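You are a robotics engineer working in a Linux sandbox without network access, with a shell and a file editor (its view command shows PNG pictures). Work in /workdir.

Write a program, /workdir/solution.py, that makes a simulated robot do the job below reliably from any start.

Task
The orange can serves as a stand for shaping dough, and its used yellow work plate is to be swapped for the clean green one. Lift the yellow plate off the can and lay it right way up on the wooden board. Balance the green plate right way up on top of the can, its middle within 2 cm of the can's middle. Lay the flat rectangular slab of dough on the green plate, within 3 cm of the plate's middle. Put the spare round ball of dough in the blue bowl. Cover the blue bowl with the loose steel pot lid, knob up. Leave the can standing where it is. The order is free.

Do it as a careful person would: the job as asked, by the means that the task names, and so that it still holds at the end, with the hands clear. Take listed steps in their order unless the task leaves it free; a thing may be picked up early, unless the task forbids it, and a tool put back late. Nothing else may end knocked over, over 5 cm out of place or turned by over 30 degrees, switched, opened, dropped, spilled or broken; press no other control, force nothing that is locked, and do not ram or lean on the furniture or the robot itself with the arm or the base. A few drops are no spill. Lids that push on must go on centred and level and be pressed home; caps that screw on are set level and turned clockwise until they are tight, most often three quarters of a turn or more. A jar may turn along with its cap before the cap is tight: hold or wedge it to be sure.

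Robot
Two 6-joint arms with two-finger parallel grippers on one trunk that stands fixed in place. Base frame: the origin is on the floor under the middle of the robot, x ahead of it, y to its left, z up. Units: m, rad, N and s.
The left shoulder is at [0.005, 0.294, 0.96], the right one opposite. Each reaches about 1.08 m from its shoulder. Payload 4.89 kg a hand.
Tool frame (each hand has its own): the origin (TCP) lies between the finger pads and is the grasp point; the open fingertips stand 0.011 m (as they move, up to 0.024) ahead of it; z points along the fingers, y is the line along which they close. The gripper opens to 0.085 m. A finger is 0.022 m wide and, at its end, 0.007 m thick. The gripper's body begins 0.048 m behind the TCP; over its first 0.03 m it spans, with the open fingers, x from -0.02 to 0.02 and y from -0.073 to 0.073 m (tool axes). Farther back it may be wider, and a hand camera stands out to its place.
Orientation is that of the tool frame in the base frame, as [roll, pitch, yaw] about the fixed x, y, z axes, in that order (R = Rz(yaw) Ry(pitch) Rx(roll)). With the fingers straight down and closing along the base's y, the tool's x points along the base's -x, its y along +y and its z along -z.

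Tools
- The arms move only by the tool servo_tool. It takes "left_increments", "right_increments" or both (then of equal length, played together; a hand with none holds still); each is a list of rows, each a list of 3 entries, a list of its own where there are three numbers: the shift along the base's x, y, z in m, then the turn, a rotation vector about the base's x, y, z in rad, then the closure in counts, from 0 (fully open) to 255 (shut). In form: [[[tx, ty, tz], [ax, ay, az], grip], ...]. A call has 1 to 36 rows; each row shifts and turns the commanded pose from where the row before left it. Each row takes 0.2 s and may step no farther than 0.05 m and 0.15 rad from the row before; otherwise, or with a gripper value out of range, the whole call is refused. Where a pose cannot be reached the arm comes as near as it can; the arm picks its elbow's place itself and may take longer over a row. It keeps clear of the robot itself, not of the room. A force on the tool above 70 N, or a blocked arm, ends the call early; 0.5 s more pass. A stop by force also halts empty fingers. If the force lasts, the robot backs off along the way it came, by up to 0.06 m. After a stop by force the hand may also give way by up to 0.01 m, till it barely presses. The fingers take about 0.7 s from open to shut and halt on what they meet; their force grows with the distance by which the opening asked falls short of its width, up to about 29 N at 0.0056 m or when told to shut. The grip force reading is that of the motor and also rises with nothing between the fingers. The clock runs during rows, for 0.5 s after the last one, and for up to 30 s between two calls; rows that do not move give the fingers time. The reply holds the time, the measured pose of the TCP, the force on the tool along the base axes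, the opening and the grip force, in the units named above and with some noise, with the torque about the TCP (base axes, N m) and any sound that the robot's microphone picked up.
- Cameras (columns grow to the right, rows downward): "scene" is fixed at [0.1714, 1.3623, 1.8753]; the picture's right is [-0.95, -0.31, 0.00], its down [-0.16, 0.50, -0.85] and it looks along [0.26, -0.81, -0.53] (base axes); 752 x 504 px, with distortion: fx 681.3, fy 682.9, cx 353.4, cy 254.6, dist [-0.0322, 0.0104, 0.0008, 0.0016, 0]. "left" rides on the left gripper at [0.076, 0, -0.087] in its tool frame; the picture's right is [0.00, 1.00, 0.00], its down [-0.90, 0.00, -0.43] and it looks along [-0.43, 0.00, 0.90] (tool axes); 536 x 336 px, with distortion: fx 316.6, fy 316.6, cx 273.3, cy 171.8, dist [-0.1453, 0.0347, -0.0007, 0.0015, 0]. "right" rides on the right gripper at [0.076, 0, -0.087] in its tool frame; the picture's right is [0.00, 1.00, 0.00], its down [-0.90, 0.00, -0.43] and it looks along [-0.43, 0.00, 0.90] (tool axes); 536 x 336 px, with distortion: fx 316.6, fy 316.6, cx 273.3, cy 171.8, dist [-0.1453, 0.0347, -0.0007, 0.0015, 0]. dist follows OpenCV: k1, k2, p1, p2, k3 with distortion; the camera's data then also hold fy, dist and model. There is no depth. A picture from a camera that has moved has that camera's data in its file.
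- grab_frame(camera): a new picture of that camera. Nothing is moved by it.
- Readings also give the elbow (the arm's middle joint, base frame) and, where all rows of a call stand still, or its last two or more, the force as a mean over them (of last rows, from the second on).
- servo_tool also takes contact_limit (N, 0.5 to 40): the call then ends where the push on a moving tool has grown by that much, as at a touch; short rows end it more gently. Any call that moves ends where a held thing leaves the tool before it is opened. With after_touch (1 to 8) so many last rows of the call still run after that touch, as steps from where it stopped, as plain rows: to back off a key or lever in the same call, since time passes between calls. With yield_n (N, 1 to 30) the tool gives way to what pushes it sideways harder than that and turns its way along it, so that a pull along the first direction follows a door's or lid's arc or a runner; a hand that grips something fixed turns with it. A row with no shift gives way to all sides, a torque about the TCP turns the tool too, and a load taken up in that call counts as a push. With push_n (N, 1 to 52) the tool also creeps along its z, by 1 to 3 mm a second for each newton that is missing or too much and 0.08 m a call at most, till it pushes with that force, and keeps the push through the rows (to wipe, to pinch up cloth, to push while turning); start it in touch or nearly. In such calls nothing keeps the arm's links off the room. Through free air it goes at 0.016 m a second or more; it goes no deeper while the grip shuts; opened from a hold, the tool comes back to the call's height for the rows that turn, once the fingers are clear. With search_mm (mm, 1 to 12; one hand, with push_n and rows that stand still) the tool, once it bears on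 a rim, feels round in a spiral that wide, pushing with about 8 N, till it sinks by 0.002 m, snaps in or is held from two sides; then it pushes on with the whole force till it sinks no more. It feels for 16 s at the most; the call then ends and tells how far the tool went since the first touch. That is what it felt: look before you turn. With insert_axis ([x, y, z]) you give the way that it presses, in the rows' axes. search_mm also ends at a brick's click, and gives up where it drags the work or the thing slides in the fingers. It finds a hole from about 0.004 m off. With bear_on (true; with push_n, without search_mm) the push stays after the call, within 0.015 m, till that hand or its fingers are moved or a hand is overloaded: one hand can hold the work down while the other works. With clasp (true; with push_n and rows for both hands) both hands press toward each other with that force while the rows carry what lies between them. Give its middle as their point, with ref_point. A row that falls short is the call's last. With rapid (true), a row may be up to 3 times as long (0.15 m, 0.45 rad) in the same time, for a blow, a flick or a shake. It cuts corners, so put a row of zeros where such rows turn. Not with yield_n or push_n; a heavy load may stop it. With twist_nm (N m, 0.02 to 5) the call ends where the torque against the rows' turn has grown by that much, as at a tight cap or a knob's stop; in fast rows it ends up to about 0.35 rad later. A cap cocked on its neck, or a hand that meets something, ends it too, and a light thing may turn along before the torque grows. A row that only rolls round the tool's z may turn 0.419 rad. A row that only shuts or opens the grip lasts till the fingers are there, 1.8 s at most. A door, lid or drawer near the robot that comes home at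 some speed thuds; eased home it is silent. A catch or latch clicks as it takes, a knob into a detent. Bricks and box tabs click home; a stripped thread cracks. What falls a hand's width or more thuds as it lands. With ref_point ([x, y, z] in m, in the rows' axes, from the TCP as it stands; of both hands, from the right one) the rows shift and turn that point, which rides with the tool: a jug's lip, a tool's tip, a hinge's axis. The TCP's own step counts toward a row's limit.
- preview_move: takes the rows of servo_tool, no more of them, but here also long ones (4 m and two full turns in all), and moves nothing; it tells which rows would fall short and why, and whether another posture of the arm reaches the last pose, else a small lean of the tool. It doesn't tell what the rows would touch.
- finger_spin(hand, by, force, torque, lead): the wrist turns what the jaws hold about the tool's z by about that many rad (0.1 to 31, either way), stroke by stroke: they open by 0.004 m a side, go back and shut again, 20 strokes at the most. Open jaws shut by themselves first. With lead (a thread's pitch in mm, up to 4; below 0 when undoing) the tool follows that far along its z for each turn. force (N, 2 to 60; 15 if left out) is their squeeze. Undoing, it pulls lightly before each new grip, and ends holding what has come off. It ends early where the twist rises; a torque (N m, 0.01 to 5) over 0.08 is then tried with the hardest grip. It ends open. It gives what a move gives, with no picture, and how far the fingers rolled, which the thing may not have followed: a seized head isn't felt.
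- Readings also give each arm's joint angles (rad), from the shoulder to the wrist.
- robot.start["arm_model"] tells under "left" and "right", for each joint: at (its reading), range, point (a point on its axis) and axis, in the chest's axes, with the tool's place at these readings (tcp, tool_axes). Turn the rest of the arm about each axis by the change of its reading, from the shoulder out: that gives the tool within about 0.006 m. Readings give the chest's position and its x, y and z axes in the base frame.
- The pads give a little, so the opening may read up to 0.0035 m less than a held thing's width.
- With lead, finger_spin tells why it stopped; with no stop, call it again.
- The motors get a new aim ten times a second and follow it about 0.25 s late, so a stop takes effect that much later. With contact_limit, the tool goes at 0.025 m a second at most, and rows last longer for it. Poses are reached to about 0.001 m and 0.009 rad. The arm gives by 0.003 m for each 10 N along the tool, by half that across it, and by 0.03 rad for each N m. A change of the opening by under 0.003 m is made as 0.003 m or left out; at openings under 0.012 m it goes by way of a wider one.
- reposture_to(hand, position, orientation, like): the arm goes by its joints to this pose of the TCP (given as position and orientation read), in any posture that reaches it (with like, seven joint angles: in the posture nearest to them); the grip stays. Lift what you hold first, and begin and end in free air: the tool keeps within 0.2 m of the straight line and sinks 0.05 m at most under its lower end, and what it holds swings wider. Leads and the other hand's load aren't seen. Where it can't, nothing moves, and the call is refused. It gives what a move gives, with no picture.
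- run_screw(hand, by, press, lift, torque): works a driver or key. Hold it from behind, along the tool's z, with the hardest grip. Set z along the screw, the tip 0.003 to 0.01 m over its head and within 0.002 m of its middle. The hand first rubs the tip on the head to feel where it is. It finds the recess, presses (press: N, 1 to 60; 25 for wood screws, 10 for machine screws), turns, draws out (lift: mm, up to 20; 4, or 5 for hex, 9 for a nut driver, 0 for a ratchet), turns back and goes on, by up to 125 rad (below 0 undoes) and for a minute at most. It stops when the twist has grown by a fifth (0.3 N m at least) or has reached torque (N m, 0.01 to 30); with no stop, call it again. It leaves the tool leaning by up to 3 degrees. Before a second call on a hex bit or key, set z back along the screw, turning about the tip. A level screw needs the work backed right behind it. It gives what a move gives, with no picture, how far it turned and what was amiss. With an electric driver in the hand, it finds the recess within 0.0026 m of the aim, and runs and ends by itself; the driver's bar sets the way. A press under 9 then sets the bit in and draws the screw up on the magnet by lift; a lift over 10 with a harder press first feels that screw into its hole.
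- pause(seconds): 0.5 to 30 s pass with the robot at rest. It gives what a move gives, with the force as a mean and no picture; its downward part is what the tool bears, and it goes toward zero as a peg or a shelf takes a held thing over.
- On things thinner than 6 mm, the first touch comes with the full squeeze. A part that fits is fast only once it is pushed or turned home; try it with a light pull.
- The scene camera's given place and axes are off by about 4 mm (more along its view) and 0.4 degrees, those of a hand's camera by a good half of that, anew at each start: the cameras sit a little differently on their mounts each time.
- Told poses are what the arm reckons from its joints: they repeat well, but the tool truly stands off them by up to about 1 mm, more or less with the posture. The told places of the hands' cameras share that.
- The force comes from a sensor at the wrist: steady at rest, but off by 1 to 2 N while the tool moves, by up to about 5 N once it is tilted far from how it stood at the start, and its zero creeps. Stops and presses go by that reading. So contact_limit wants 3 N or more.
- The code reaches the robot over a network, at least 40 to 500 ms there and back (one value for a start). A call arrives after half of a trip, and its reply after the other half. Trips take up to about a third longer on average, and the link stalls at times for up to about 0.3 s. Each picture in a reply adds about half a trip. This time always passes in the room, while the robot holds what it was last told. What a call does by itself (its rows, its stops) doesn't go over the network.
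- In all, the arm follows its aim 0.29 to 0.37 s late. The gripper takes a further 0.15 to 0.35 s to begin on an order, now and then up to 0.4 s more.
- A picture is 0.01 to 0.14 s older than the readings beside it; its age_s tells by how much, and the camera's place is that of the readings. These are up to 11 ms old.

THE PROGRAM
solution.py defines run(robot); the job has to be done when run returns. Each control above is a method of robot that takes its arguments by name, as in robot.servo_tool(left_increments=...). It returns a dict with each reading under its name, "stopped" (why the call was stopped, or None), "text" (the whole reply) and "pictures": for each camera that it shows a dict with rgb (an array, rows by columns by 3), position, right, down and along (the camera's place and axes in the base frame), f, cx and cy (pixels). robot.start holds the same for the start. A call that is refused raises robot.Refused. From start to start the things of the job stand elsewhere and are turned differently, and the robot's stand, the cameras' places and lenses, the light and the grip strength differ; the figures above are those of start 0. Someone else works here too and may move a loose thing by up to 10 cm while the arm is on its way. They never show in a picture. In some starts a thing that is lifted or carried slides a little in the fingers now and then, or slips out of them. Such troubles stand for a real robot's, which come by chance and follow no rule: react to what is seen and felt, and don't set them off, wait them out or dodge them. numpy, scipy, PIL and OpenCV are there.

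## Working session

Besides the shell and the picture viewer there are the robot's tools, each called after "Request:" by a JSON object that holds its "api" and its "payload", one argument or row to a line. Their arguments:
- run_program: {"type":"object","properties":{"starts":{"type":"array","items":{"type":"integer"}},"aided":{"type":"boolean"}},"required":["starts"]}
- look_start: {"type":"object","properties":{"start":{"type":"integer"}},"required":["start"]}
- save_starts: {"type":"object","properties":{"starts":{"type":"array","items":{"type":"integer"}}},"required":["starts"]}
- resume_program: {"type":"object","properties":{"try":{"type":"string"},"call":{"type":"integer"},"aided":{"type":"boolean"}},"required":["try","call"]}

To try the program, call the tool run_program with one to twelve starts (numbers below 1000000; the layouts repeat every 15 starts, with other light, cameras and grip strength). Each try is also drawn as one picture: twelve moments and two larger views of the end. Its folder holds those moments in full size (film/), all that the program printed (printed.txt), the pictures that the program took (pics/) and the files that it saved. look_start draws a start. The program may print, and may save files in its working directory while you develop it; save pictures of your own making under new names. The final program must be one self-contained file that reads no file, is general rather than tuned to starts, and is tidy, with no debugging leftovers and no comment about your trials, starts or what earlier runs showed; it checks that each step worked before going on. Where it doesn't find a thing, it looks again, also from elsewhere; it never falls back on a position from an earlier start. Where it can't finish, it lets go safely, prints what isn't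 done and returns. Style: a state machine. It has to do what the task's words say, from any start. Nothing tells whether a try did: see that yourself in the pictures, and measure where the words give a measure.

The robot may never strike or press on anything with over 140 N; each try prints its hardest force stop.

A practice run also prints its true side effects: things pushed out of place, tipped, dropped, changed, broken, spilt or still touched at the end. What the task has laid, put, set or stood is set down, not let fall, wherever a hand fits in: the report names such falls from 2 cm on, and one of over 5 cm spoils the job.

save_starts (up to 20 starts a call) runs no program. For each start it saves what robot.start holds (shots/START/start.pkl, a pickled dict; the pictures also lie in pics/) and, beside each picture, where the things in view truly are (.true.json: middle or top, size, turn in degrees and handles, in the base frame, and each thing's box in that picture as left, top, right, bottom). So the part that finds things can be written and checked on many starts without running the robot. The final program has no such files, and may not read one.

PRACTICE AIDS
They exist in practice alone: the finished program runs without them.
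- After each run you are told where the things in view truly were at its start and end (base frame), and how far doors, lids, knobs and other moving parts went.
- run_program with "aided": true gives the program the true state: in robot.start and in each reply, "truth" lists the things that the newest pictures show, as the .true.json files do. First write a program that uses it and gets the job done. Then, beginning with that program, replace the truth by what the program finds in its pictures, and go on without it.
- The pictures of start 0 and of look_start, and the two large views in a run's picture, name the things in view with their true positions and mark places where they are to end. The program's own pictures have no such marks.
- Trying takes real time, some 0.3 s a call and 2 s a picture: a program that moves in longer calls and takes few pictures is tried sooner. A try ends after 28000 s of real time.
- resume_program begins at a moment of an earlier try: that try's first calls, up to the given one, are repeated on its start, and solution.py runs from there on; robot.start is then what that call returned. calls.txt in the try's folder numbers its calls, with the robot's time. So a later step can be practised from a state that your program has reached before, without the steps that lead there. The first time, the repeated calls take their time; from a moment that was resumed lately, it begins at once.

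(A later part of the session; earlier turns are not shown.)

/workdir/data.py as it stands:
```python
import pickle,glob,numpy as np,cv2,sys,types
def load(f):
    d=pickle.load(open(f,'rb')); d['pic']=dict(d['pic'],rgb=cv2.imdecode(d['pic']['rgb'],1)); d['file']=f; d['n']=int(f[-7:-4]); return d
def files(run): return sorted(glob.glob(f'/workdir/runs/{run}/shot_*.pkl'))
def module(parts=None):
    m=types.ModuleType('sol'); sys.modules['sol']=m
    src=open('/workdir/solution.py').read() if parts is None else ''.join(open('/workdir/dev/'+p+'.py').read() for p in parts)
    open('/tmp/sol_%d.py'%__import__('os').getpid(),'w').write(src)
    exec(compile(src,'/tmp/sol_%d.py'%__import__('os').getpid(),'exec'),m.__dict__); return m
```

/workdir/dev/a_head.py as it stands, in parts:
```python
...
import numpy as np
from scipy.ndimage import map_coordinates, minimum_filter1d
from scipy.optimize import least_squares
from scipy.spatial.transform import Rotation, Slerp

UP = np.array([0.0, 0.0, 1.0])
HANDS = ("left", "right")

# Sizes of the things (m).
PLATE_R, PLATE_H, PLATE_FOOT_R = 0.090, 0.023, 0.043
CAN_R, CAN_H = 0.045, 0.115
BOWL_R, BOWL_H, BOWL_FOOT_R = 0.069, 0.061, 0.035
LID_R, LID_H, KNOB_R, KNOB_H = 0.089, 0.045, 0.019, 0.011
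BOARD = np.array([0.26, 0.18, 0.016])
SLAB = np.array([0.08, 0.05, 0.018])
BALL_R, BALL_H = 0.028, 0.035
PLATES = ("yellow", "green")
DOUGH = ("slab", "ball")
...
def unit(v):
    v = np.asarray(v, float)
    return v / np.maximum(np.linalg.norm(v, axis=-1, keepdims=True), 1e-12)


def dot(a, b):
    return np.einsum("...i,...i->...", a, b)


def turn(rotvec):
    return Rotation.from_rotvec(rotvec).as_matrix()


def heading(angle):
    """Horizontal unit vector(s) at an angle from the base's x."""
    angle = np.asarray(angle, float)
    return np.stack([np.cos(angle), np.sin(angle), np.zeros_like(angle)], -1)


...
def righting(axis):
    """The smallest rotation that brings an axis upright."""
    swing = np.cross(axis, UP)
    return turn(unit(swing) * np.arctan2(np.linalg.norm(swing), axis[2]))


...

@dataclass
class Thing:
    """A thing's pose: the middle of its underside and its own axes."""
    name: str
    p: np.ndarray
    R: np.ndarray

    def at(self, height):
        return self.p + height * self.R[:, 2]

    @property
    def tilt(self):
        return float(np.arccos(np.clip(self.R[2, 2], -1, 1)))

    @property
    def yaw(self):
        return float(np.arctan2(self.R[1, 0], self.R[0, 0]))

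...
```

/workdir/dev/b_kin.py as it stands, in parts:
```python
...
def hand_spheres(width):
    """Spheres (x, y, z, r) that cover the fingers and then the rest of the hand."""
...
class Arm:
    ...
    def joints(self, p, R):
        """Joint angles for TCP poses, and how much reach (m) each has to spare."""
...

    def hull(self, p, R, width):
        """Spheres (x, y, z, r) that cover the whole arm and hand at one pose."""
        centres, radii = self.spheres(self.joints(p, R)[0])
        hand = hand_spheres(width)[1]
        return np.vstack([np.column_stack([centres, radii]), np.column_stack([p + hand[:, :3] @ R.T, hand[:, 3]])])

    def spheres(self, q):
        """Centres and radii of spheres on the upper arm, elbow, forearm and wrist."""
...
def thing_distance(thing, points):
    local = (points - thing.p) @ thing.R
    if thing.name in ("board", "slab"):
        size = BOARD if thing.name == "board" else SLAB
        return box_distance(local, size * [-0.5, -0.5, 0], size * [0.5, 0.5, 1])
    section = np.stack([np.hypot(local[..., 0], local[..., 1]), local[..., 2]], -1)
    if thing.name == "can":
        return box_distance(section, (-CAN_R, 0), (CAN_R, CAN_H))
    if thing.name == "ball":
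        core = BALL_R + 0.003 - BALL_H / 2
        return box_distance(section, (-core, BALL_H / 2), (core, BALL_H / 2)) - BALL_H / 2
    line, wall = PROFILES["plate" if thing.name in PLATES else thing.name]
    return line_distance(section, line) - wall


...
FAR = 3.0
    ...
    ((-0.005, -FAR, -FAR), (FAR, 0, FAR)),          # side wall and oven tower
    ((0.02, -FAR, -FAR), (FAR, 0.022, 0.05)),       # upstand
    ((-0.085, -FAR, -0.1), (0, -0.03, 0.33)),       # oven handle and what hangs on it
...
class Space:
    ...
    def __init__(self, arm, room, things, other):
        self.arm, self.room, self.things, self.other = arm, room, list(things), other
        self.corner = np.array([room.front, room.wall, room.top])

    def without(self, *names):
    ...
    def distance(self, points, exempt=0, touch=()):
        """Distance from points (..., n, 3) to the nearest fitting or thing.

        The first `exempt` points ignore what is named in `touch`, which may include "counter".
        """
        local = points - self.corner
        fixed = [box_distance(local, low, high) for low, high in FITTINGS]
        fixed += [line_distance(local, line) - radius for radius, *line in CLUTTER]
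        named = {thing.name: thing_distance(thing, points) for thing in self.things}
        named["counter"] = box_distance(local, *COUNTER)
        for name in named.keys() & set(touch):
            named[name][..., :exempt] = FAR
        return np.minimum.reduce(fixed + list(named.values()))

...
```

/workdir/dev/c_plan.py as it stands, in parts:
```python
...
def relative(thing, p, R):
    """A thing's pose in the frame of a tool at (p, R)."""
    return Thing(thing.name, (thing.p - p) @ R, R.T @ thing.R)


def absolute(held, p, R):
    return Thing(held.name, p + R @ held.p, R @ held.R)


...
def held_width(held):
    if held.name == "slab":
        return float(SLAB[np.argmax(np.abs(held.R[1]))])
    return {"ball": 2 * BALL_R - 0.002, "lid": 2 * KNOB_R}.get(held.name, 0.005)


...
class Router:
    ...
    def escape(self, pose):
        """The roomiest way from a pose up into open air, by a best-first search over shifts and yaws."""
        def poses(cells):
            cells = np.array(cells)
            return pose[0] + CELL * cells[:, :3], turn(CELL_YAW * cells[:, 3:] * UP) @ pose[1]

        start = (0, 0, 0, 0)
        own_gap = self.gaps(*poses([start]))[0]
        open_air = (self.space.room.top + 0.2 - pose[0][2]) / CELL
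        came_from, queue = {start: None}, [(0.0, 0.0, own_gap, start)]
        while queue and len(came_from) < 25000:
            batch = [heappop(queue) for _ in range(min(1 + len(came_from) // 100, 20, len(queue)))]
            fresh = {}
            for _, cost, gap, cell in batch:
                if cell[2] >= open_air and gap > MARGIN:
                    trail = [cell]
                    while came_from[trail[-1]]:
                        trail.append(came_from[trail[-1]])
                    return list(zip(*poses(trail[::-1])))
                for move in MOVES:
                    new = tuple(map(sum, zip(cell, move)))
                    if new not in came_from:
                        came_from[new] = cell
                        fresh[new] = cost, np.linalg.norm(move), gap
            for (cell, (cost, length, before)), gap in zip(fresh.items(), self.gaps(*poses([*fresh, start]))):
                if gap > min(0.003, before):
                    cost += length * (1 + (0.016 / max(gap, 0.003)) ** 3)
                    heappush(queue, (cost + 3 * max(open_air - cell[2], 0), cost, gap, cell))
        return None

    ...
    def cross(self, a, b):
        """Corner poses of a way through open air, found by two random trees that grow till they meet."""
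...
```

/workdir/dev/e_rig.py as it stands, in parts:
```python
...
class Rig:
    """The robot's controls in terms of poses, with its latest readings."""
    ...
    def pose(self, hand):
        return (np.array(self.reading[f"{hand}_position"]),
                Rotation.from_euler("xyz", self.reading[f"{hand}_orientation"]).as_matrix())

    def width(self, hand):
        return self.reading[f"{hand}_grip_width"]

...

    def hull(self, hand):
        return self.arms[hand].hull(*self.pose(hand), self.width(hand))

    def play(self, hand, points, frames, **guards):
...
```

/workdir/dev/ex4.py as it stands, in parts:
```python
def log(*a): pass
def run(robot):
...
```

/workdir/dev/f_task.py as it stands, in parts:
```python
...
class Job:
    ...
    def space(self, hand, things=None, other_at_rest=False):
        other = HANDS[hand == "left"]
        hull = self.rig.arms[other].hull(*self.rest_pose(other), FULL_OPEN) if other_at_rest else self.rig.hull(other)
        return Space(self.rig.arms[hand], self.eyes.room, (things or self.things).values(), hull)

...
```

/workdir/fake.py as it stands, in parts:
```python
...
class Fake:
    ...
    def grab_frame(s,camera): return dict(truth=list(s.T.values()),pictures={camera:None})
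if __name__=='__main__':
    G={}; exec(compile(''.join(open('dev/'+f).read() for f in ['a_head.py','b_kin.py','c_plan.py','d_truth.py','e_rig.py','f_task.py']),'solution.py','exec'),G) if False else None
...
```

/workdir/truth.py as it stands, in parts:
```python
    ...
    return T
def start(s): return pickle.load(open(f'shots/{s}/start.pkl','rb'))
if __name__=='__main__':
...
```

View /workdir/view/o4.png

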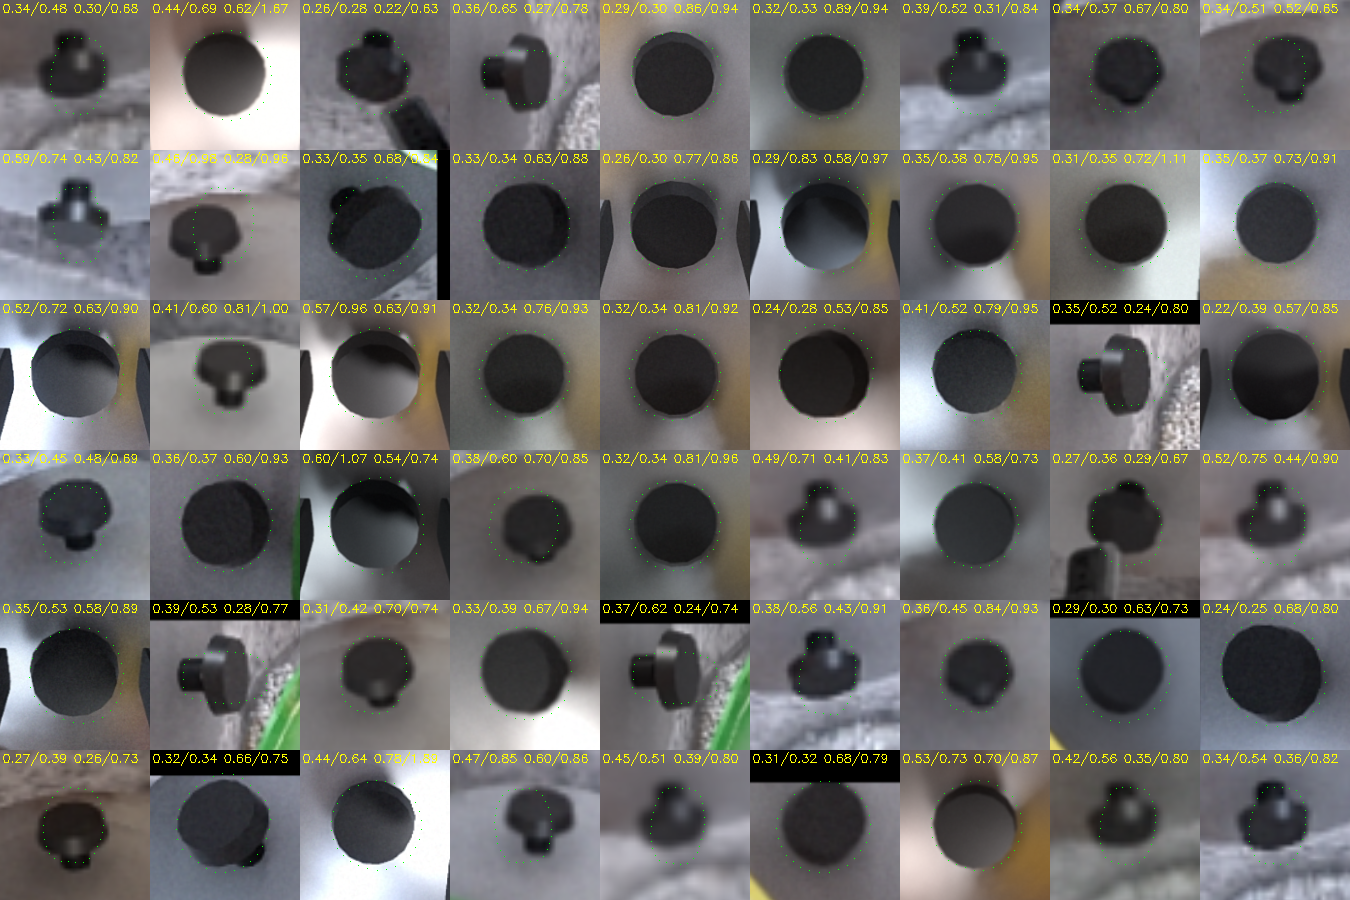

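```bash
cd /workdir; cp dev/d_eyes.py dev/old_eyes.py; cat > dev/d_eyes.py <<'E'


# ---------------------------------------------------------------- pictures

COLOURS = {  # ranges of hue (degrees) and saturation once the picture's greys are neutral
    "yellow": (62, 105, 0.12, 1), "green": (115, 160, 0.06, 1), "can": (15, 42, 0.17, 1),
    "bowl": (-150, -95, 0.04, 1), "board": (40, 64, 0.10, 0.23), "slab": (48, 115, 0.028, 0.11),
}


def colour_maps(rgb):
    """For each thing a map of the pixels that have its colour, and maps of greyness and brightness."""
    rgb = cv2.GaussianBlur(np.asarray(rgb, np.float32), (0, 0), 0.7) + 2
    sample = np.log(rgb[::4, ::4].reshape(-1, 3))
    sample, grey = sample[(sample.min(1) > np.log(55)) & (sample.max(1) < np.log(245))], np.full(3, np.log(140))
    for tolerance in (0.3, 0.12):
        neutral = sample[np.ptp(sample - grey, axis=1) < tolerance]
        if len(neutral) > 100:
            grey = np.median(neutral - neutral.mean(1, keepdims=True), axis=0) + np.median(neutral)
    red, green, blue = cv2.split(rgb / np.exp(grey).astype(np.float32))
    total = red + green + blue
    hue = np.degrees(np.arctan2(green - blue, red - green))
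    saturation = np.hypot(green - blue, red - green) / (total + 0.1)
    masks = {name: (hue > h0) & (hue < h1) & (saturation > s0) & (saturation < s1)
             for name, (h0, h1, s0, s1) in COLOURS.items()}
    masks["ball"] = masks["slab"] = masks["slab"] & (total > 0.9)
    masks["lid"] = (total < 1.7) & (saturation < 0.1)
    masks["grey"] = (total > 1.2) & (saturation < 0.04)
    maps = {name: mask.astype(np.float32) for name, mask in masks.items()}
    for name in PLATES:
        maps[name] = cv2.morphologyEx(maps[name], cv2.MORPH_CLOSE, np.ones((5, 5)))
    return dict(maps, shade=-np.log(total / 3))


class Picture:
    """One picture with its camera and the parts of the robot that may stand in front of it."""

    def __init__(self, camera, shot, mount, robot_spheres):
        self.camera, self.shot, self.maps = camera, shot, colour_maps(shot["rgb"])
        self.place(mount)
        self.robot = robot_spheres[np.linalg.norm(robot_spheres[:, :3] - self.eye, axis=1) > robot_spheres[:, 3] + 0.01]

    def place(self, mount):
        """Corrects the camera's told pose by the shift and turn of its mount, in its own axes."""
        told = np.array([self.shot[axis] for axis in ("right", "down", "along")])
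        self.eye = self.shot["position"] + mount[:3] @ told
        self.axes = told @ turn(mount[3:] @ told).T

    def grain(self, points):
        """The size of a pixel at points in the room."""
        return np.linalg.norm(points - self.eye, axis=-1) / self.shot["f"]

    def pixels(self, points):
        local = (points - self.eye) @ self.axes.T
        x, y = (np.clip(local[..., k] / np.maximum(local[..., 2], 1e-6), -2, 2) for k in (0, 1))
        k1, k2, p1, p2, _ = self.shot["dist"]
        r2 = np.minimum(x * x + y * y, 1.8)
        radial = 1 + r2 * (k1 + k2 * r2)
        column = self.shot["f"] * (x * radial + 2 * p1 * x * y + p2 * (r2 + 2 * x * x)) + self.shot["cx"]
        row = self.shot["fy"] * (y * radial + 2 * p2 * x * y + p1 * (r2 + 2 * y * y)) + self.shot["cy"]
        return column, row

    def read(self, name, points):
        """One of the maps at points in the room; NaN outside the picture."""
        return map_coordinates(self.maps[name], self.pixels(points)[::-1], order=1, cval=np.nan)

    def shows(self, points, things=()):
        """Which points are in the picture and hidden neither by the robot nor by one of the things."""
        far = np.linalg.norm(self.eye - points, axis=-1)
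        sight = (self.eye - points) / far[..., None]
        shown = np.isfinite(self.read("shade", points))
        offset = self.robot[:, None, :3] - points[shown]
        ahead = dot(offset, sight[shown])
        along = np.clip(ahead, 0, far[shown])
        shown[shown] = (dot(offset, offset) - 2 * along * ahead + along ** 2 > self.robot[:, 3:] ** 2).all(0)
        steps = np.concatenate([[0.003], np.arange(0.006, 0.36, 0.006)])[:, None]
        for thing in things:
            near = shown & (np.linalg.norm(np.cross(thing.p - points, sight), axis=-1) < 0.17)
            if near.any():
                rays = points[near] + np.minimum(steps, far[near])[..., None] * sight[near]
                shown[near] = (thing_distance(thing, rays) > np.minimum(0.3 * steps - 0.003, 0.004)).all(0)
        return shown


def lattice(x, y, z):
    return np.stack(np.broadcast_arrays(x, y, z), -1)


def measure_room(pictures):
    """Finds the line where the counter ends above the orange cupboards, and its seam with the side wall."""
    x = np.arange(0.25, 0.75, 0.002)
    lines = lattice(x[:, None], np.linspace(-0.25, 0.5, 40), COUNTER_TOP - 0.026)
    score = np.zeros(len(x))
    for picture in pictures:
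        up = unit(np.cross(lines - picture.eye, [0, 1, 0])) * picture.grain(lines)[..., None]
        step = sum(picture.read("can", lines - k * up) * (1 - picture.read("can", lines + k * up))
                   * picture.read("grey", lines + 3 * k * up) for k in (1, 2, 4))
        score += np.where(picture.shows(lines), np.nan_to_num(step), 0).mean(1)
    front = x[np.argmax(score)]

    picture = min(pictures, key=lambda candidate: candidate.eye[1])
    y = np.arange(-0.75, -0.15, 0.002)
    lines = lattice(front + np.arange(0.04, 0.4, 0.005), y[:, None], COUNTER_TOP + UPSTAND_H)
    shade = np.where(picture.shows(lines), picture.read("shade", lines), np.nan)
    rough = np.abs(np.diff(shade, axis=1, append=np.nan))
    seam = sum(np.clip(shade - np.roll(shade, k, 0), low, high) for k, low, high in ((7, 0, 0.4), (3, 0, 0.2), (-4, -0.1, 0.1)))
    smooth_wall = np.exp(-sum(np.roll(rough, k, 0) for k in (7, 11, 15)) / 0.06)
    speckled_stone = np.minimum(sum(np.roll(rough, -k, 0) for k in (3, 6)) / 0.05, 1)
    return Room(float(front), float(y[np.argmax(np.nan_to_num(seam * smooth_wall * speckled_stone).mean(1))]))


# ---------------------------------------------------------------- outlines

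def rings(*profile):
    return np.vstack([radius * heading(np.arange(48) * np.pi / 24) + height * UP for radius, height in profile])


def rounded_box(size, radius):
    ball = unit([v for v in product((-1, 0, 1), repeat=3) if any(v)])
    corners = np.array(list(product((-1, 1), repeat=3))) * (size / 2 - radius) + size[2] / 2 * UP
    return (corners[:, None] + radius * ball).reshape(-1, 3)


SHAPES = {  # points whose hull has the outline of each thing's coloured part; of the lid, that is its knob
    **dict.fromkeys(PLATES, rings((PLATE_FOOT_R + 0.001, 0), (PLATE_R, PLATE_H - 0.004), (PLATE_R - 0.001, PLATE_H - 0.0015))),
    "can": rings((CAN_R - 0.0005, 0.004), (CAN_R - 0.0005, CAN_H - 0.003)),
    "bowl": rings((0.031, 0), (0.052, 0.015), (0.061, 0.032), (BOWL_R + 0.001, BOWL_H - 0.004), (BOWL_R, BOWL_H - 0.001)),
    "board": rounded_box(BOARD, 0.003),
    "lid": rings((KNOB_R - 0.0015, LID_H - KNOB_H - 0.001), (KNOB_R - 0.0015, LID_H - 0.0015)),
    "slab": rounded_box(SLAB, 0.005),
    "ball": rings((0.018, 0), (0.0255, 0.006), (BALL_R, 0.015), (0.026, 0.025), (0.018, 0.033), (0.008, BALL_H)),
}
OUTLINE_POINTS = 60


def outline(thing, eye):
    """Evenly spaced points on a thing's outline as seen from a place, and their outward normals."""
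    rays = thing.p + SHAPES[thing.name] @ thing.R.T - eye
    ahead = unit(rays.mean(0))
    flat = rays @ righting(ahead).T
    flat = flat[:, :2] / np.maximum(flat[:, 2:], 0.005)
    ring = cv2.convexHull(flat.astype(np.float32), returnPoints=False).ravel()
    ring = np.append(ring, ring[0])
    gone = np.concatenate([[0], np.cumsum(np.linalg.norm(np.diff(flat[ring], axis=0), axis=1))])
    index = np.interp((np.arange(OUTLINE_POINTS) + 0.5) / OUTLINE_POINTS * gone[-1], gone, np.arange(len(ring)))
    a, b = rays[ring[index.astype(int)]], rays[ring[index.astype(int) + 1]]
    normals = unit(np.cross(a, b))
    return eye + a + (index % 1)[:, None] * (b - a), -np.sign(normals @ ahead)[:, None] * normals


def find_edges(picture, name, points, normals, span):
    """How far out along each normal a thing's colour, or the knob's darkness, ends; NaN where it does not."""
    step = np.maximum(span / 8, 0.7 * picture.grain(points))
    samples = points + (np.arange(-11.5, 12)[:, None] * step)[..., None] * normals
    profile = 2.2 * picture.read("shade", samples) if name == "lid" else picture.read(name, samples)
    windows = np.lib.stride_tricks.sliding_window_view(profile, 8, axis=0)
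    contrast = np.nan_to_num(windows[..., :4].mean(-1) - windows[..., 4:].mean(-1))
    best = np.argmax(contrast - 0.02 * np.abs(np.arange(-8, 9))[:, None], axis=0), np.arange(len(points))
    drops = np.maximum(-np.diff(windows[best], axis=-1), 1e-6)
    return np.where(contrast[best] > 0.55, (best[0] - 8 + drops @ np.arange(-3, 4) / drops.sum(-1)) * step, np.nan)


def leverage(points, normals, origin):
    """How far each point moves along its normal for a small shift and turn about an origin."""
    return np.hstack([normals, np.cross(points - origin, normals)])


def freedom(shift, swing, pivot=0 * UP):
    """Covariance of a pose that may shift (m) and turn (rad) by so much about a point beside it."""
    spread = np.eye(6)
    spread[:3, 3:] = np.cross(np.eye(3), pivot)
    spread *= np.concatenate([np.broadcast_to(shift, 3), np.broadcast_to(swing, 3)])
    return spread @ spread.T


LYING = freedom((0.03, 0.03, 0.0007), (0.01, 0.01, 0.5))
ADRIFT = freedom((0.03, 0.03, 0.02), (0.3, 0.3, 0.5))
JITTER = freedom((0.0007, 0.0007, 0.0), (0.0, 0.0, 0.01))


@dataclass
class Sighting:
    """Where a thing's edges lie in one picture, measured from its outline at the pose that fits them."""
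    picture: Picture
    thing: Thing
    points: np.ndarray
    normals: np.ndarray
    out: np.ndarray
    in_view: float      # the share of the outline that nothing hides

    @property
    def matched(self):
        return len(self.out) / OUTLINE_POINTS

    @property
    def confirms(self):
        return self.matched > max(0.55 * self.in_view, 0.2)

    @property
    def refutes(self):
        return self.in_view > 0.4 and self.matched < 0.35 * self.in_view

    @property
    def roughness(self):
        return 0.0015 if self.thing.name == "ball" else 0.0005

    def noise(self):
        """Covariance of the edges' errors: their own, and a shift and a swelling of the whole outline."""
        grain = self.picture.grain(self.thing.p)
        shared = np.column_stack([self.normals, np.ones(len(self.out))]) * (self.roughness + 0.6 * grain)
        return shared @ shared.T + np.eye(len(self.out)) * (2 * self.roughness + 1.5 * grain) ** 2


def sight(picture, guess, others, leeway):
    """Draws a thing's outline onto its edges in one picture, starting from a guess."""
    thing, grain = guess, picture.grain(guess.p)
    stiffness = np.linalg.inv(leeway + freedom(0.002 + 1.5 * grain, 0.01))
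    tolerance = (0.003 if guess.name == "ball" else 0.0015) + 1.2 * grain
    for span in (0.02, 0.014, 0.009, 0.006, 0.004, 0.003):
        points, normals = outline(thing, picture.eye)
        shown = picture.shows(points, others) & ((points - thing.p) @ thing.R[:, 2] < CAN_H - 0.005)
        out = np.where(shown, find_edges(picture, thing.name, points, normals, span), np.nan)
        found = np.abs(out) < tolerance
        seen = Sighting(picture, thing, points[found], normals[found], out[found], shown.mean())
        found = np.isfinite(out)
        if found.sum() < 6:
            break
        slopes, out, change = leverage(points[found], normals[found], thing.p), out[found], np.zeros(6)
        for _ in range(4):
            weighted = slopes.T / (2 * tolerance ** 2 * (1 + ((slopes @ change - out) / (0.5 * tolerance + span - 0.003)) ** 2))
            change = np.linalg.solve(weighted @ slopes + stiffness, weighted @ out - stiffness @ thing.minus(guess))
        thing = thing.plus(change)
    return seen


# ---------------------------------------------------------------- keeping track

SEATS = {  # support: (how far from its middle it bears a thing, the height at which it does)
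    "board": (0.12, dict.fromkeys((*PLATES, *DOUGH, "lid"), BOARD[2])),
    "can": (CAN_R, dict.fromkeys((*PLATES, *DOUGH), CAN_H)),
    "bowl": (0.04, {**dict.fromkeys(PLATES, 0.053), **dict.fromkeys(DOUGH, 0.006), "lid": BOWL_H + 0.001}),
    **dict.fromkeys(PLATES, (0.06, dict.fromkeys(DOUGH, 0.009))),
}
MOUNTS = {"left": freedom(0.002, 0.0035), "right": freedom(0.002, 0.0035), "scene": freedom(0.005, 0.007)}
SLOTS = {key: slice(6 * k, 6 * k + 6) for k, key in enumerate((*MOUNTS, *SHAPES))}


def seat(support, name):
    """The place for the middle of a thing's underside in the middle of a support."""
    return support.at(SEATS[support.name][1][name])


class Eyes:
    """A Kalman filter over the poses of the things and the errors of the cameras' mounts."""

    def __init__(self, rig):
        self.rig = rig
        self.things = {}        # last known poses
        self.doubted = set()    # things that have since been missed there
        self.seen = set()       # things that the newest look has confirmed
        self.carried = {}       # things that move with a hand, in its tool frame; the held one first
        self.carrier = None
        self.mounts = {camera: np.zeros(6) for camera in MOUNTS}
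        self.covariance = block_diag(*MOUNTS.values(), *[LYING] * len(SHAPES))
        self.pictures = self.develop(rig.reading["pictures"])
        self.room = measure_room(self.pictures)

    def knows(self, name):
        return name in self.things and name not in self.doubted

    def others(self, name):
        return [thing for thing in self.things.values() if thing.name != name and self.knows(thing.name)]

    def develop(self, shots):
        robot = np.vstack([self.rig.hull(hand, fingers=True) for hand in HANDS])
        return [Picture(camera, shot, self.mounts[camera], robot) for camera, shot in shots.items()]

    def look(self, *cameras):
        self.pictures = self.develop({camera: self.rig.picture(camera) for camera in cameras})
        self.update()

    def expect(self, thing, leeway):
        """Forgets what was known of a thing, and expects it near a pose."""
        slot = SLOTS[thing.name]
        self.things[thing.name] = thing
        self.covariance[slot] = self.covariance[:, slot] = 0
        self.covariance[slot, slot] = leeway

    def settled(self, thing):
        """A thing laid level on whatever lies under it."""
        heights = [seat(other, thing.name)[2] for other in self.others(thing.name) if self.bears(other, thing.name, thing.p)]
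        height = max((z for z in heights if z < thing.p[2] + 0.015), default=COUNTER_TOP)
        return Thing(thing.name, np.array([*thing.p[:2], height]), righting(thing.R[:, 2]) @ thing.R)

    @staticmethod
    def bears(support, name, points):
        reach, heights = SEATS.get(support.name, (0, {}))
        return (name in heights) & (np.linalg.norm((points - support.p)[..., :2], axis=-1) < reach)

    def surprise(self, seen):
        """The slopes, misses and covariance of sightings of one thing against what is believed."""
        thing, slopes, misses = self.things[seen[0].thing.name], [], []
        for s in seen:
            rows, own = np.zeros((len(s.out), len(self.covariance))), leverage(s.points, s.normals, s.thing.p)
            rows[:, SLOTS[thing.name]] = own
            rows[:, SLOTS[s.picture.camera]] = -leverage(s.points, s.normals, s.picture.eye) @ block_diag(*[s.picture.axes.T] * 2)
            slopes.append(rows)
            misses.append(s.out - own @ thing.minus(s.thing))
        slopes = np.vstack(slopes)
        return slopes, np.concatenate(misses), slopes @ self.covariance @ slopes.T + block_diag(*(s.noise() for s in seen))

    def is_surprising(self, seen):
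        _, misses, spread = self.surprise(seen)
        return np.mean(misses ** 2 / np.diag(spread)) > 2.5

    def absorb(self, seen):
        slopes, misses, spread = self.surprise(seen)
        gain = np.linalg.solve(spread, slopes @ self.covariance).T
        change = gain @ misses
        self.covariance -= gain @ spread @ gain.T
        for camera in MOUNTS:
            self.mounts[camera] += change[SLOTS[camera]]
        for name, thing in self.things.items():
            self.things[name] = thing.plus(change[SLOTS[name]])
        for picture in self.pictures:
            picture.place(self.mounts[picture.camera])
        self.doubted.discard(seen[0].thing.name)
        self.seen.add(seen[0].thing.name)

    def sightings(self, guess, leeway):
        return [sight(picture, guess, self.others(guess.name), leeway) for picture in self.pictures]

    def track(self, name):
        """Follows a thing from where it was last, or comes to doubt that it is there."""
        slot = SLOTS[name]
        self.covariance[slot, slot] += JITTER
        leeway = self.covariance[slot, slot] + (0 if name in self.carried else LYING)
        seen = self.sightings(self.things[name], leeway)
        good = [s for s in seen if s.confirms]
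        expected = [s for s in good if not self.is_surprising([s])]
        lead = max(seen, key=lambda s: (s.matched + 0.3 * s.in_view) / s.picture.grain(s.thing.p))
        if any(s is lead for s in expected) or (expected and not lead.confirms and not lead.refutes):
            self.absorb(expected)
        elif lead.confirms or (lead.refutes and lead.picture.camera != "scene"):
            self.doubted.add(name)

    def places(self, name, spacing=0.012):
        """Points on the counter and on the other things at which a thing could lie."""
        counter = (self.room.corner + lattice(np.arange(0.02, 0.5, spacing)[:, None], np.arange(0.04, 0.86, spacing), 0)).reshape(-1, 3)
        found = [counter]
        for support, (_, heights) in SEATS.items():
            if name in heights and self.knows(support):
                above = counter[self.bears(self.things[support], name, counter)]
                found.append(lattice(above[:, 0], above[:, 1], seat(self.things[support], name)[2]))
            elif name in heights and name in PLATES:
                found.append(counter + heights[name] * UP)
        return np.vstack(found)

    def guesses(self, name, count=5):
        """Poses at which the pictures show much of a thing's colour, and little of it around."""
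        middle = (SHAPES[name][:, 2].min() + SHAPES[name][:, 2].max()) / 2 * UP
        rim = outline(Thing(name, 0 * UP, np.eye(3)), 10 * UP)[0][::5]
        body = np.vstack([middle + 0.75 * (rim - middle), middle + 0.35 * (rim[::2] - middle)])
        halo = rim + 0.014 * unit(rim * [1, 1, 0])
        places = self.places(name)
        places = places[sum(np.nan_to_num(picture.read(name, places[:, None] + body[::2])).sum(1) for picture in self.pictures) > 1]
        for other in self.others(name):
            places = places[thing_distance(other, places + middle) > 0]
        turns = turn(np.radians(np.arange(0, 180, 20 if name in ("board", "slab") else 180))[:, None] * UP)
        score = np.zeros((len(places), len(turns)))
        for picture, (points, weight) in product(self.pictures, ((body, 1.0), (halo, -0.7))):
            score += weight * np.nan_to_num(picture.read(name, places[:, None, None] + points @ turns.transpose(0, 2, 1))).mean(-1)
        found = []
        while len(found) < count and score.max(initial=0) > 0.15:
            i, k = np.unravel_index(np.argmax(score), score.shape)
            score[np.linalg.norm(places - places[i], axis=1) < 0.015] = 0
            found.append(Thing(name, places[i], turns[k]))
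        return found

    def search(self, name):
        """Looks for a thing all over the newest pictures: lying level or, failing that, anyhow."""
        guesses = self.guesses(name) + ([self.things[name]] if name in self.things else [])
        best, best_score = None, 0.22
        for (leeway, handicap), guess in product(((LYING, 0.0), (ADRIFT, 0.3)), guesses):
            lead = max(self.sightings(guess, leeway), key=lambda s: s.matched)
            if not lead.confirms:
                continue
            thing = lead.thing if handicap else Thing(name, np.array([*lead.thing.p[:2], guess.p[2]]), righting(lead.thing.R[:, 2]) @ lead.thing.R)
            seen = self.sightings(thing, leeway if handicap else 0.1 * LYING)
            score = sum(s.matched - 0.8 * (s.in_view - s.matched) for s in seen) - handicap * len(seen)
            if score > best_score and any(s.confirms for s in seen):
                best, best_score = (thing, leeway, [s for s in seen if s.confirms]), score
        if best:
            self.expect(*best[:2])
            self.absorb(best[2])

    def update(self):
        self.seen = set()
        for name, hold in self.carried.items():
            p, R = self.rig.pose(self.carrier)
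            thing = absolute(hold, p, R)
            self.expect(thing, freedom(0.005, 0.12, p - thing.p))
        for name in list(self.things):
            self.track(name)
        for name in SHAPES:
            if not self.knows(name) and name not in self.carried:
                self.search(name)
        for name in self.carried:
            self.carried[name] = relative(self.things[name], *self.rig.pose(self.carrier))
E
python3 - <<'E'
import re
p='/workdir/dev/a_head.py'; s=open(p).read()
s=s.replace("from scipy.ndimage import map_coordinates, minimum_filter1d\nfrom scipy.optimize import least_squares\n","from scipy.linalg import block_diag\nfrom scipy.ndimage import map_coordinates, minimum_filter1d\n")
s=s.replace("# Sizes of the things (m).\n","# Sizes of the counter and the things (m).\nCOUNTER_TOP, UPSTAND_H = 0.90, 0.05\n")
s=s.replace('''        return self.p + height * self.R[:, 2]
''','''        return self.p + height * self.R[:, 2]

    def plus(self, change):
        return Thing(self.name, self.p + change[:3], turn(change[3:]) @ self.R)

    def minus(self, other):
        """The shift and the turn that lead from another pose to this one."""
        return np.concatenate([self.p - other.p, Rotation.from_matrix(self.R @ other.R.T).as_rotvec()])
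''')
s=s[:s.index('@dataclass\nclass Room')]+'''@dataclass
class Room:
    """The x of the counter's front edge and the y of the side wall."""
    front: float
    wall: float

    @property
    def corner(self):
        return np.array([self.front, self.wall, COUNTER_TOP])
'''
open(p,'w').write(s)
p='/workdir/dev/b_kin.py'; s=open(p).read()
s=s.replace("        self.corner = np.array([room.front, room.wall, room.top])\n","").replace("points - self.corner","points - self.room.corner")
s=s.replace("(FAR, 0.022, 0.05)),       # upstand","(FAR, 0.022, UPSTAND_H)),")
s=s.replace('''    def hull(self, p, R, width):
        """Spheres (x, y, z, r) that cover the whole arm and hand at one pose."""
        centres, radii = self.spheres(self.joints(p, R)[0])
        hand = hand_spheres(width)[1]
''','''    def hull(self, p, R, width, fingers=False):
        """Spheres (x, y, z, r) that cover the whole arm and hand at one pose, with or without the pads."""
        centres, radii = self.spheres(self.joints(p, R)[0])
        pads, hand = hand_spheres(width)
        if fingers:
            hand = np.vstack([hand, pads + [0, 0, 0, 0.002]])
''')
s=s.replace("core = BALL_R + 0.003 - BALL_H / 2","core = BALL_R - BALL_H / 2")
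open(p,'w').write(s)
p='/workdir/dev/c_plan.py'; s=open(p).read()
s=s.replace("self.space.room.top","COUNTER_TOP").replace('"ball": 2 * BALL_R - 0.002','"ball": 2 * BALL_R - 0.004')
open(p,'w').write(s)
p='/workdir/dev/e_rig.py'; s=open(p).read()
s=s.replace('''    def hull(self, hand):
        return self.arms[hand].hull(*self.pose(hand), self.width(hand))
''','''    def hull(self, hand, fingers=False):
        return self.arms[hand].hull(*self.pose(hand), self.width(hand), fingers)

    def picture(self, camera):
        return self.robot.grab_frame(camera=camera)["pictures"][camera]
''')
open(p,'w').write(s)
E
cat > replay.py <<'E'
"""replay recorded aided runs through Eyes: python3 replay.py run [run...]"""
from data import *
import time
S=module(['a_head','b_kin','c_plan','d_eyes','e_rig'])
H={'yellow':0.023,'green':0.023,'can':0.115,'bowl':0.061,'lid':0.045,'board':0.016,'slab':0.018,'ball':0.035}
def replay(run,verbose=False,stop=None):
    s=int(run.split('start')[1]); st=pickle.load(open(f'shots/{s}/start.pkl','rb'))
    D=[load(f) for f in files(run)]
    rig=S.Rig(types.SimpleNamespace(start=st)); eyes=S.Eyes(rig)
    groups=[]
    for d in D:
        if groups and groups[-1][0]['reading']['time']==d['reading']['time'] and d['cam'] not in [g['cam'] for g in groups[-1]]: groups[-1].append(d)
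        else: groups.append([d])
    rows=[]
    for gi,g in enumerate(groups):
        d=g[-1]; rig.reading.update(d['reading'])
        if d['held'] and not eyes.carried:
            h,n,p,R=d['held']; eyes.carrier=h; eyes.carried={n:S.Thing(n,p,R)}
        elif not d['held'] and eyes.carried:
            n=next(iter(eyes.carried)); t=d['truth'][n]; eyes.carried={}
            eyes.expect(eyes.settled(S.Thing(n,np.array(t['centre'])-H[n]/2*S.UP+[0.004,-0.004,0],S.turn(np.radians(t['yaw']+5)*S.UP))),S.LYING*0.1)
        t0=time.process_time()
        eyes.pictures=eyes.develop({x['cam']:x['pic'] for x in g})
        if gi==1: eyes.room=S.measure_room(eyes.pictures)
        eyes.update(); dt=time.process_time()-t0
        o=f"{d['n']:3d} {''.join(x['cam'][0] for x in g):3s} {dt:.1f}s "
        for n in S.SHAPES:
            t=d['truth'].get(n); fresh=t and (t['at']>=g[0]['n'] or gi==0)
            if n not in eyes.things: o+=f' {n[:3]}:----  '; e=np.nan
            else:
                th=eyes.things[n]; v=th.at(H[n]/2)-np.array(t['centre']) if t else np.full(3,np.nan); e=np.linalg.norm(v)
                o+=f" {n[:3]}:{e*1e3:4.1f}{'?' if n in eyes.doubted else '+' if n in eyes.seen else ' '}{'h' if n in eyes.carried else ' ' if fresh else '.'}"
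            rows.append((run,d['n'],n,e,n in eyes.seen,n in eyes.doubted,n in eyes.carried,bool(fresh),gi,dt))
        if verbose: print(o)
        if stop and d['n']>=stop: break
    return rows,eyes,D
if __name__=='__main__':
    if len(sys.argv)==2: rows,eyes,_=replay(sys.argv[1],True); print({k:(v*1e3).round(1) for k,v in eyes.mounts.items()})
    else:
        rows=sum([replay(r)[0] for r in sys.argv[2:]],[]); pickle.dump(rows,open('/tmp/rep%s.pkl'%sys.argv[1],'wb'))
E
time python3 replay.py 007_start5
```

```text
  3 srl 4.1s  yel: 3.0+  gre: 3.8+  can: 3.3+  bow:----   boa: 3.8+  lid: 3.9+  sla:109.7+  bal: 3.5+ 
  6 lrs 1.2s  yel: 1.5+  gre: 1.8+  can: 1.0+  bow: 3.0+  boa: 0.8+  lid: 0.8+  sla:112.8+  bal: 2.3+ 
  7 l   0.1s  yel: 0.6+  gre: 0.7+  can: 0.8   bow: 2.6   boa: 0.5+  lid: 0.9+  sla:113.5   bal: 1.6  
  8 l   0.1s  yel: 0.6+  gre: 0.4+  can: 1.1+  bow: 2.6   boa: 0.6   lid: 0.9   sla:113.4   bal: 1.0+ 
  9 l   0.1s  yel: 1.1+  gre: 0.4   can: 1.3+  bow: 2.5   boa: 0.6   lid: 1.0   sla:113.4   bal: 0.7+ 
 10 l   0.1s  yel: 2.8+h gre: 0.4   can: 1.4+  bow: 2.5   boa: 0.6   lid: 1.0   sla:113.3   bal: 0.5+ 
 12 lr  0.2s  yel: 2.7+h gre: 0.6+  can: 1.2+  bow: 2.5   boa: 1.1+  lid: 1.1+  sla:113.3+  bal: 0.6+ 
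 14 lr  0.3s  yel: 0.6+  gre: 0.8+  can: 1.3+  bow: 2.4   boa: 1.6+  lid: 1.3+  sla:113.3+  bal: 0.9+ 
 15 l   0.1s  yel: 0.6   gre: 1.0+  can: 1.3   bow: 2.4   boa: 1.6   lid: 1.3   sla:113.3   bal: 0.9  
 16 l   0.1s  yel: 0.6   gre: 1.0+  can: 1.3   bow: 1.6+  boa: 1.6   lid: 1.4   sla:113.3   bal: 0.8  
 17 l   0.0s  yel: 0.6   gre: 0.9+  can: 1.3   bow: 1.4+  boa: 1.6   lid: 1.4   sla:113.3   bal: 0.8  
 18 l   0.1s  yel: 0.6   gre: 1.0+h can: 1.3   bow: 1.1+  boa: 1.6   lid: 1.4   sla:113.3   bal: 0.8  
 20 lr  0.2s  yel: 0.6   gre: 1.1+h can: 1.0+  bow: 1.0+  boa: 1.5   lid: 0.8+  sla:113.7+  bal: 1.1+ 
 22 lr  0.3s  yel: 0.7+  gre: 0.5+  can: 1.0+  bow: 1.0+  boa: 1.5   lid: 0.7+  sla:113.8+  bal: 1.4+ 
 23 r   0.1s  yel: 1.1   gre: 0.6   can: 0.9   bow: 1.0+  boa: 1.4   lid: 1.2+  sla:113.4   bal: 1.3+ 
 24 r   0.0s  yel: 1.1   gre: 0.6   can: 0.9   bow: 0.8+  boa: 1.4   lid: 1.2   sla:113.4   bal: 1.2+ 
 25 r   0.0s  yel: 1.1   gre: 0.6   can: 0.9   bow: 0.8   boa: 1.4   lid: 1.2   sla:113.4   bal: 1.2  
 26 r   0.1s  yel: 1.1   gre: 0.6   can: 0.9   bow: 1.4+  boa: 1.4   lid: 1.3   sla: 7.7+h bal: 1.2  
 28 lr  0.2s  yel: 0.8+  gre: 1.0+  can: 0.6+  bow: 1.0+  boa: 1.2+  lid: 0.6+  sla: 3.8+h bal: 0.9+ 
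 30 lr  0.4s  yel: 1.1+  gre: 0.9+  can: 0.7+  bow: 0.7+  boa: 1.1+  lid: 0.4+  sla: 0.5+  bal: 1.5+ 
 31 l   0.1s  yel: 1.0   gre: 1.0   can: 0.6   bow: 1.7+  boa: 0.9   lid: 0.7+  sla: 0.3   bal: 1.3+ 
 32 l   0.0s  yel: 1.0   gre: 1.0   can: 0.6   bow: 1.7   boa: 0.9   lid: 0.7   sla: 0.3   bal: 1.1+ 
 33 l   0.0s  yel: 1.0   gre: 1.0   can: 0.6   bow: 1.7   boa: 0.9   lid: 0.7   sla: 0.3   bal: 0.8+ 
 34 l   0.0s  yel: 1.0   gre: 1.0   can: 0.6   bow: 1.7   boa: 0.9   lid: 0.7   sla: 0.3   bal: 2.5+h
 36 lr  0.2s  yel: 0.4+  gre: 0.9   can: 0.8+  bow: 1.0+  boa: 1.3+  lid: 0.6   sla: 1.0+  bal: 0.5+h
 38 lr  0.2s  yel: 0.6+  gre: 1.9+  can: 0.9+  bow: 0.7+  boa: 1.6+  lid: 0.6   sla: 1.7+  bal: 3.5+ 
 39 r   0.2s  yel: 0.7   gre: 2.3+  can: 1.0   bow: 0.7   boa: 1.3+  lid: 2.1+  sla: 1.5   bal: 3.5  
 40 r   0.1s  yel: 0.7   gre: 2.3   can: 1.0   bow: 0.8   boa: 1.3   lid: 1.4+  sla: 1.5 . bal: 3.6  
 41 r   0.0s  yel: 0.7   gre: 2.3   can: 1.0   bow: 0.8   boa: 1.3   lid: 1.2+  sla: 1.4 . bal: 3.6  
 42 r   0.0s  yel: 0.7   gre: 2.3   can: 1.0   bow: 0.8   boa: 1.2   lid: 1.9+h sla: 1.4 . bal: 3.6  
 44 lr  0.2s  yel: 0.6+  gre: 1.8+  can: 1.0+  bow: 0.6+  boa: 1.3+  lid: 1.6+h sla: 0.9+  bal: 3.6  
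 46 lr  0.2s  yel: 1.0+  gre: 1.7+  can: 1.1+  bow: 0.7+  boa: 1.4+  lid: 1.6+  sla: 0.8+  bal: 3.5  
 49 lrs 0.7s  yel: 0.8+  gre: 1.2+  can: 0.8+  bow: 0.8+  boa: 1.1+  lid: 1.4+  sla: 0.7+  bal: 3.5  
{'left': array([ 3.4,  2.8,  3.7, -1.3, -1.8,  0.2]), 'right': array([-0.1,  0.1,  0.1, -0.8, -0.5,  1.8]), 'scene': array([ 1.4,  2.7, -5.4,  1.6, -7.5,  3.3])}
real	0m9.369s
user	0m10.686s
sys	0m0.401s
```

```bash
cd /workdir; python3 - <<'E'
p='/workdir/dev/d_eyes.py'; s=open(p).read()
old=s[s.index("    def search(self, name):"):s.index("    def update(self):")]
new='''    def search(self, name):
        """Looks for a thing all over the newest pictures: lying level or, failing that, anyhow."""
        guesses = self.guesses(name) + ([self.things[name]] if name in self.things else [])
        best, best_score = None, 0.22
        for (leeway, handicap), guess in product(((LYING, 0.0), (ADRIFT, 0.3)), guesses):
            lead = max(self.sightings(guess, leeway), key=lambda s: s.matched)
            thing = lead.thing if handicap else levelled(lead.thing, guess.p[2])
            if lead.matched < max(0.7 * lead.in_view, 0.2) or not self.is_vacant(name, thing.p):
                continue
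            seen = self.sightings(thing, leeway if handicap else 0.1 * LYING)
            score = sum(s.matched - 0.8 * (s.in_view - s.matched) for s in seen) - handicap * len(seen)
            if score > best_score and any(s.confirms for s in seen):
                best, best_score = (thing, leeway, [s for s in seen if s.confirms]), score
        if best:
            log('    found', name, best[0].p.round(3), 'adrift' if best[1] is ADRIFT else '', round(best_score, 2), [(s.picture.camera[0], round(s.matched, 2), round(float(s.in_view), 2)) for s in best[2]])  # DEV
            self.expect(*best[:2])
            self.absorb(best[2])

'''
s=s.replace(old,new)
s=s.replace('''        for other in self.others(name):
            places = places[thing_distance(other, places + middle) > 0]
''','''        places = places[self.is_vacant(name, places)]
''')
s=s.replace('''    def guesses(self, name, count=5):''','''    def is_vacant(self, name, places):
        """Whether no other thing is where the middle of this one would be."""
        middles = places + SHAPES[name][:, 2].max() / 2 * UP
        return reduce(np.minimum, (thing_distance(other, middles) for other in self.others(name)), np.ones(places.shape[:-1])) > 0.002

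    def guesses(self, name, count=5):''')
s=s.replace('''        return Thing(thing.name, np.array([*thing.p[:2], height]), righting(thing.R[:, 2]) @ thing.R)
''','''        return levelled(thing, height)
''')
s=s.replace('''class Eyes:''','''def levelled(thing, height):
    return Thing(thing.name, np.array([*thing.p[:2], height]), righting(thing.R[:, 2]) @ thing.R)


class Eyes:''')
a=s.index('    "slab": rounded_box(SLAB, 0.005),\n'); s=s.replace('    "slab": rounded_box(SLAB, 0.005),\n','')
s=s.replace("(0.008, BALL_H)),\n}","(0.008, BALL_H)),\n    \"slab\": rounded_box(SLAB, 0.005),\n}")
open(p,'w').write(s)
E
sed -i 's/^def replay/S.log=lambda *a: print(*a) if len(sys.argv)==2 else None\ndef replay/' replay.py
cat > rep.sh <<'E'
python3 replay.py 0 007_start2 007_start4 007_start5 007_start6 007_start7 007_start8 004_start0 004_start3 & python3 replay.py 1 007_start9 007_start10 007_start11 007_start12 007_start13 007_start14 004_start1; wait
python3 - <<'F'
import pickle,numpy as np
R=sum([pickle.load(open('/tmp/rep%d.pkl'%k,'rb')) for k in (0,1)],[])
for n in dict.fromkeys(r[2] for r in R):
    L=[r for r in R if r[2]==n and r[8]>0]
    e=np.array([r[3] for r in L if r[4] and not r[6] and r[7]])*1e3; h=np.array([r[3] for r in L if r[4] and r[6] and r[7]]+[0])*1e3
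    t=lambda r:r[0].split('start')[1]+'/%d'%r[1]
    print(n,'seen',np.nanpercentile(e,[50,90,99]).round(1),'held',np.nanpercentile(h,[50,90,100]).round(1),'held unseen',[t(r) for r in L if r[6] and not r[4]])
    print('   big',[t(r)+':%d'%(r[3]*1e3) for r in L if r[3]>0.007 and r[7] and not r[5]][:14])
    print('   doubted',[t(r) for r in L if r[5]][:14],'unknown',[t(r) for r in L if np.isnan(r[3])][:14])
print('time',np.percentile([r[9] for r in R],[50,90,100]).round(2))
F
E
time sh rep.sh
```

```text
yellow seen [1.4 2.3 3.4] held [2.4 6.7 8.8] held unseen []
   big ['0/10:8', '13/10:7', '1/12:8']
   doubted ['9/48', '9/49', '9/50', '9/51'] unknown []
green seen [1.4 2.3 4.3] held [ 1.3  2.3 12.7] held unseen []
   big ['3/18:12', '13/18:11']
   doubted ['2/26'] unknown []
can seen [1.2 2.  2.6] held [0. 0. 0.] held unseen []
   big []
   doubted ['2/15', '2/16', '2/17', '9/15', '9/16', '9/17', '11/23', '11/24', '11/25', '11/26'] unknown ['0/6', '0/7', '12/6', '12/7']
bowl seen [1.3 2.5 8.5] held [0. 0. 0.] held unseen []
   big ['3/6:7', '10/25:8', '1/61:14', '1/62:16', '1/64:17']
   doubted ['8/16', '8/17', '8/18', '11/33', '12/49', '13/44', '13/46', '13/49'] unknown ['2/6', '2/7', '2/8', '2/9', '2/10', '2/12', '4/6', '4/7', '4/8', '4/9', '4/10', '4/12', '4/14', '4/15']
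board seen [1.7 2.4 3.9] held [0. 0. 0.] held unseen []
   big ['12/8:7', '12/9:7', '12/10:7']
   doubted [] unknown []
lid seen [ 1.2  2.3 30.6] held [1.5 3.3 7.5] held unseen ['10/42', '11/50', '13/42']
   big ['0/9:29', '3/56:34', '3/57:34', '3/59:34', '3/62:34', '3/63:20', '3/64:21', '3/65:21', '3/67:9', '3/70:8', '3/71:8', '3/72:8', '3/73:8', '3/75:8']
   doubted ['8/32', '8/33', '8/34', '0/10', '10/42', '11/10', '11/50', '12/8', '12/9', '12/10', '13/42', '13/49', '14/8'] unknown []
ball seen [  1.4   4.6 228.7] held [2.4 3.8 5.1] held unseen ['0/98', '0/100', '3/82', '3/84']
   big ['6/6:230', '6/7:230', '6/8:229', '6/9:229', '6/10:229', '6/12:225', '6/14:222', '6/15:225', '6/16:226', '6/17:226', '6/18:227', '6/20:225', '6/22:221', '6/23:222']
   doubted ['2/17', '2/18', '0/98', '0/100', '0/102', '0/103', '0/105', '0/106', '0/108', '0/110', '0/113', '3/84', '3/86', '3/92'] unknown []
slab seen [ 1.6  5.8 20.5] held [3.6 7.  7.3] held unseen []
   big ['2/35:21', '2/37:250', '5/26:7', '0/32:59', '0/38:11', '0/39:11', '0/40:11', '0/41:11', '0/43:11', '0/46:10', '0/47:8', '3/80:12', '3/81:12', '3/82:12']
   doubted ['2/20', '2/26', '0/9', '0/10', '0/33', '0/35', '3/43', '3/46', '3/47', '3/48', '3/49', '3/51', '3/59', '3/65'] unknown ['5/6']
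time [0.14 0.77 4.74]
real	2m3.575s
user	3m47.659s
sys	0m3.350s
```

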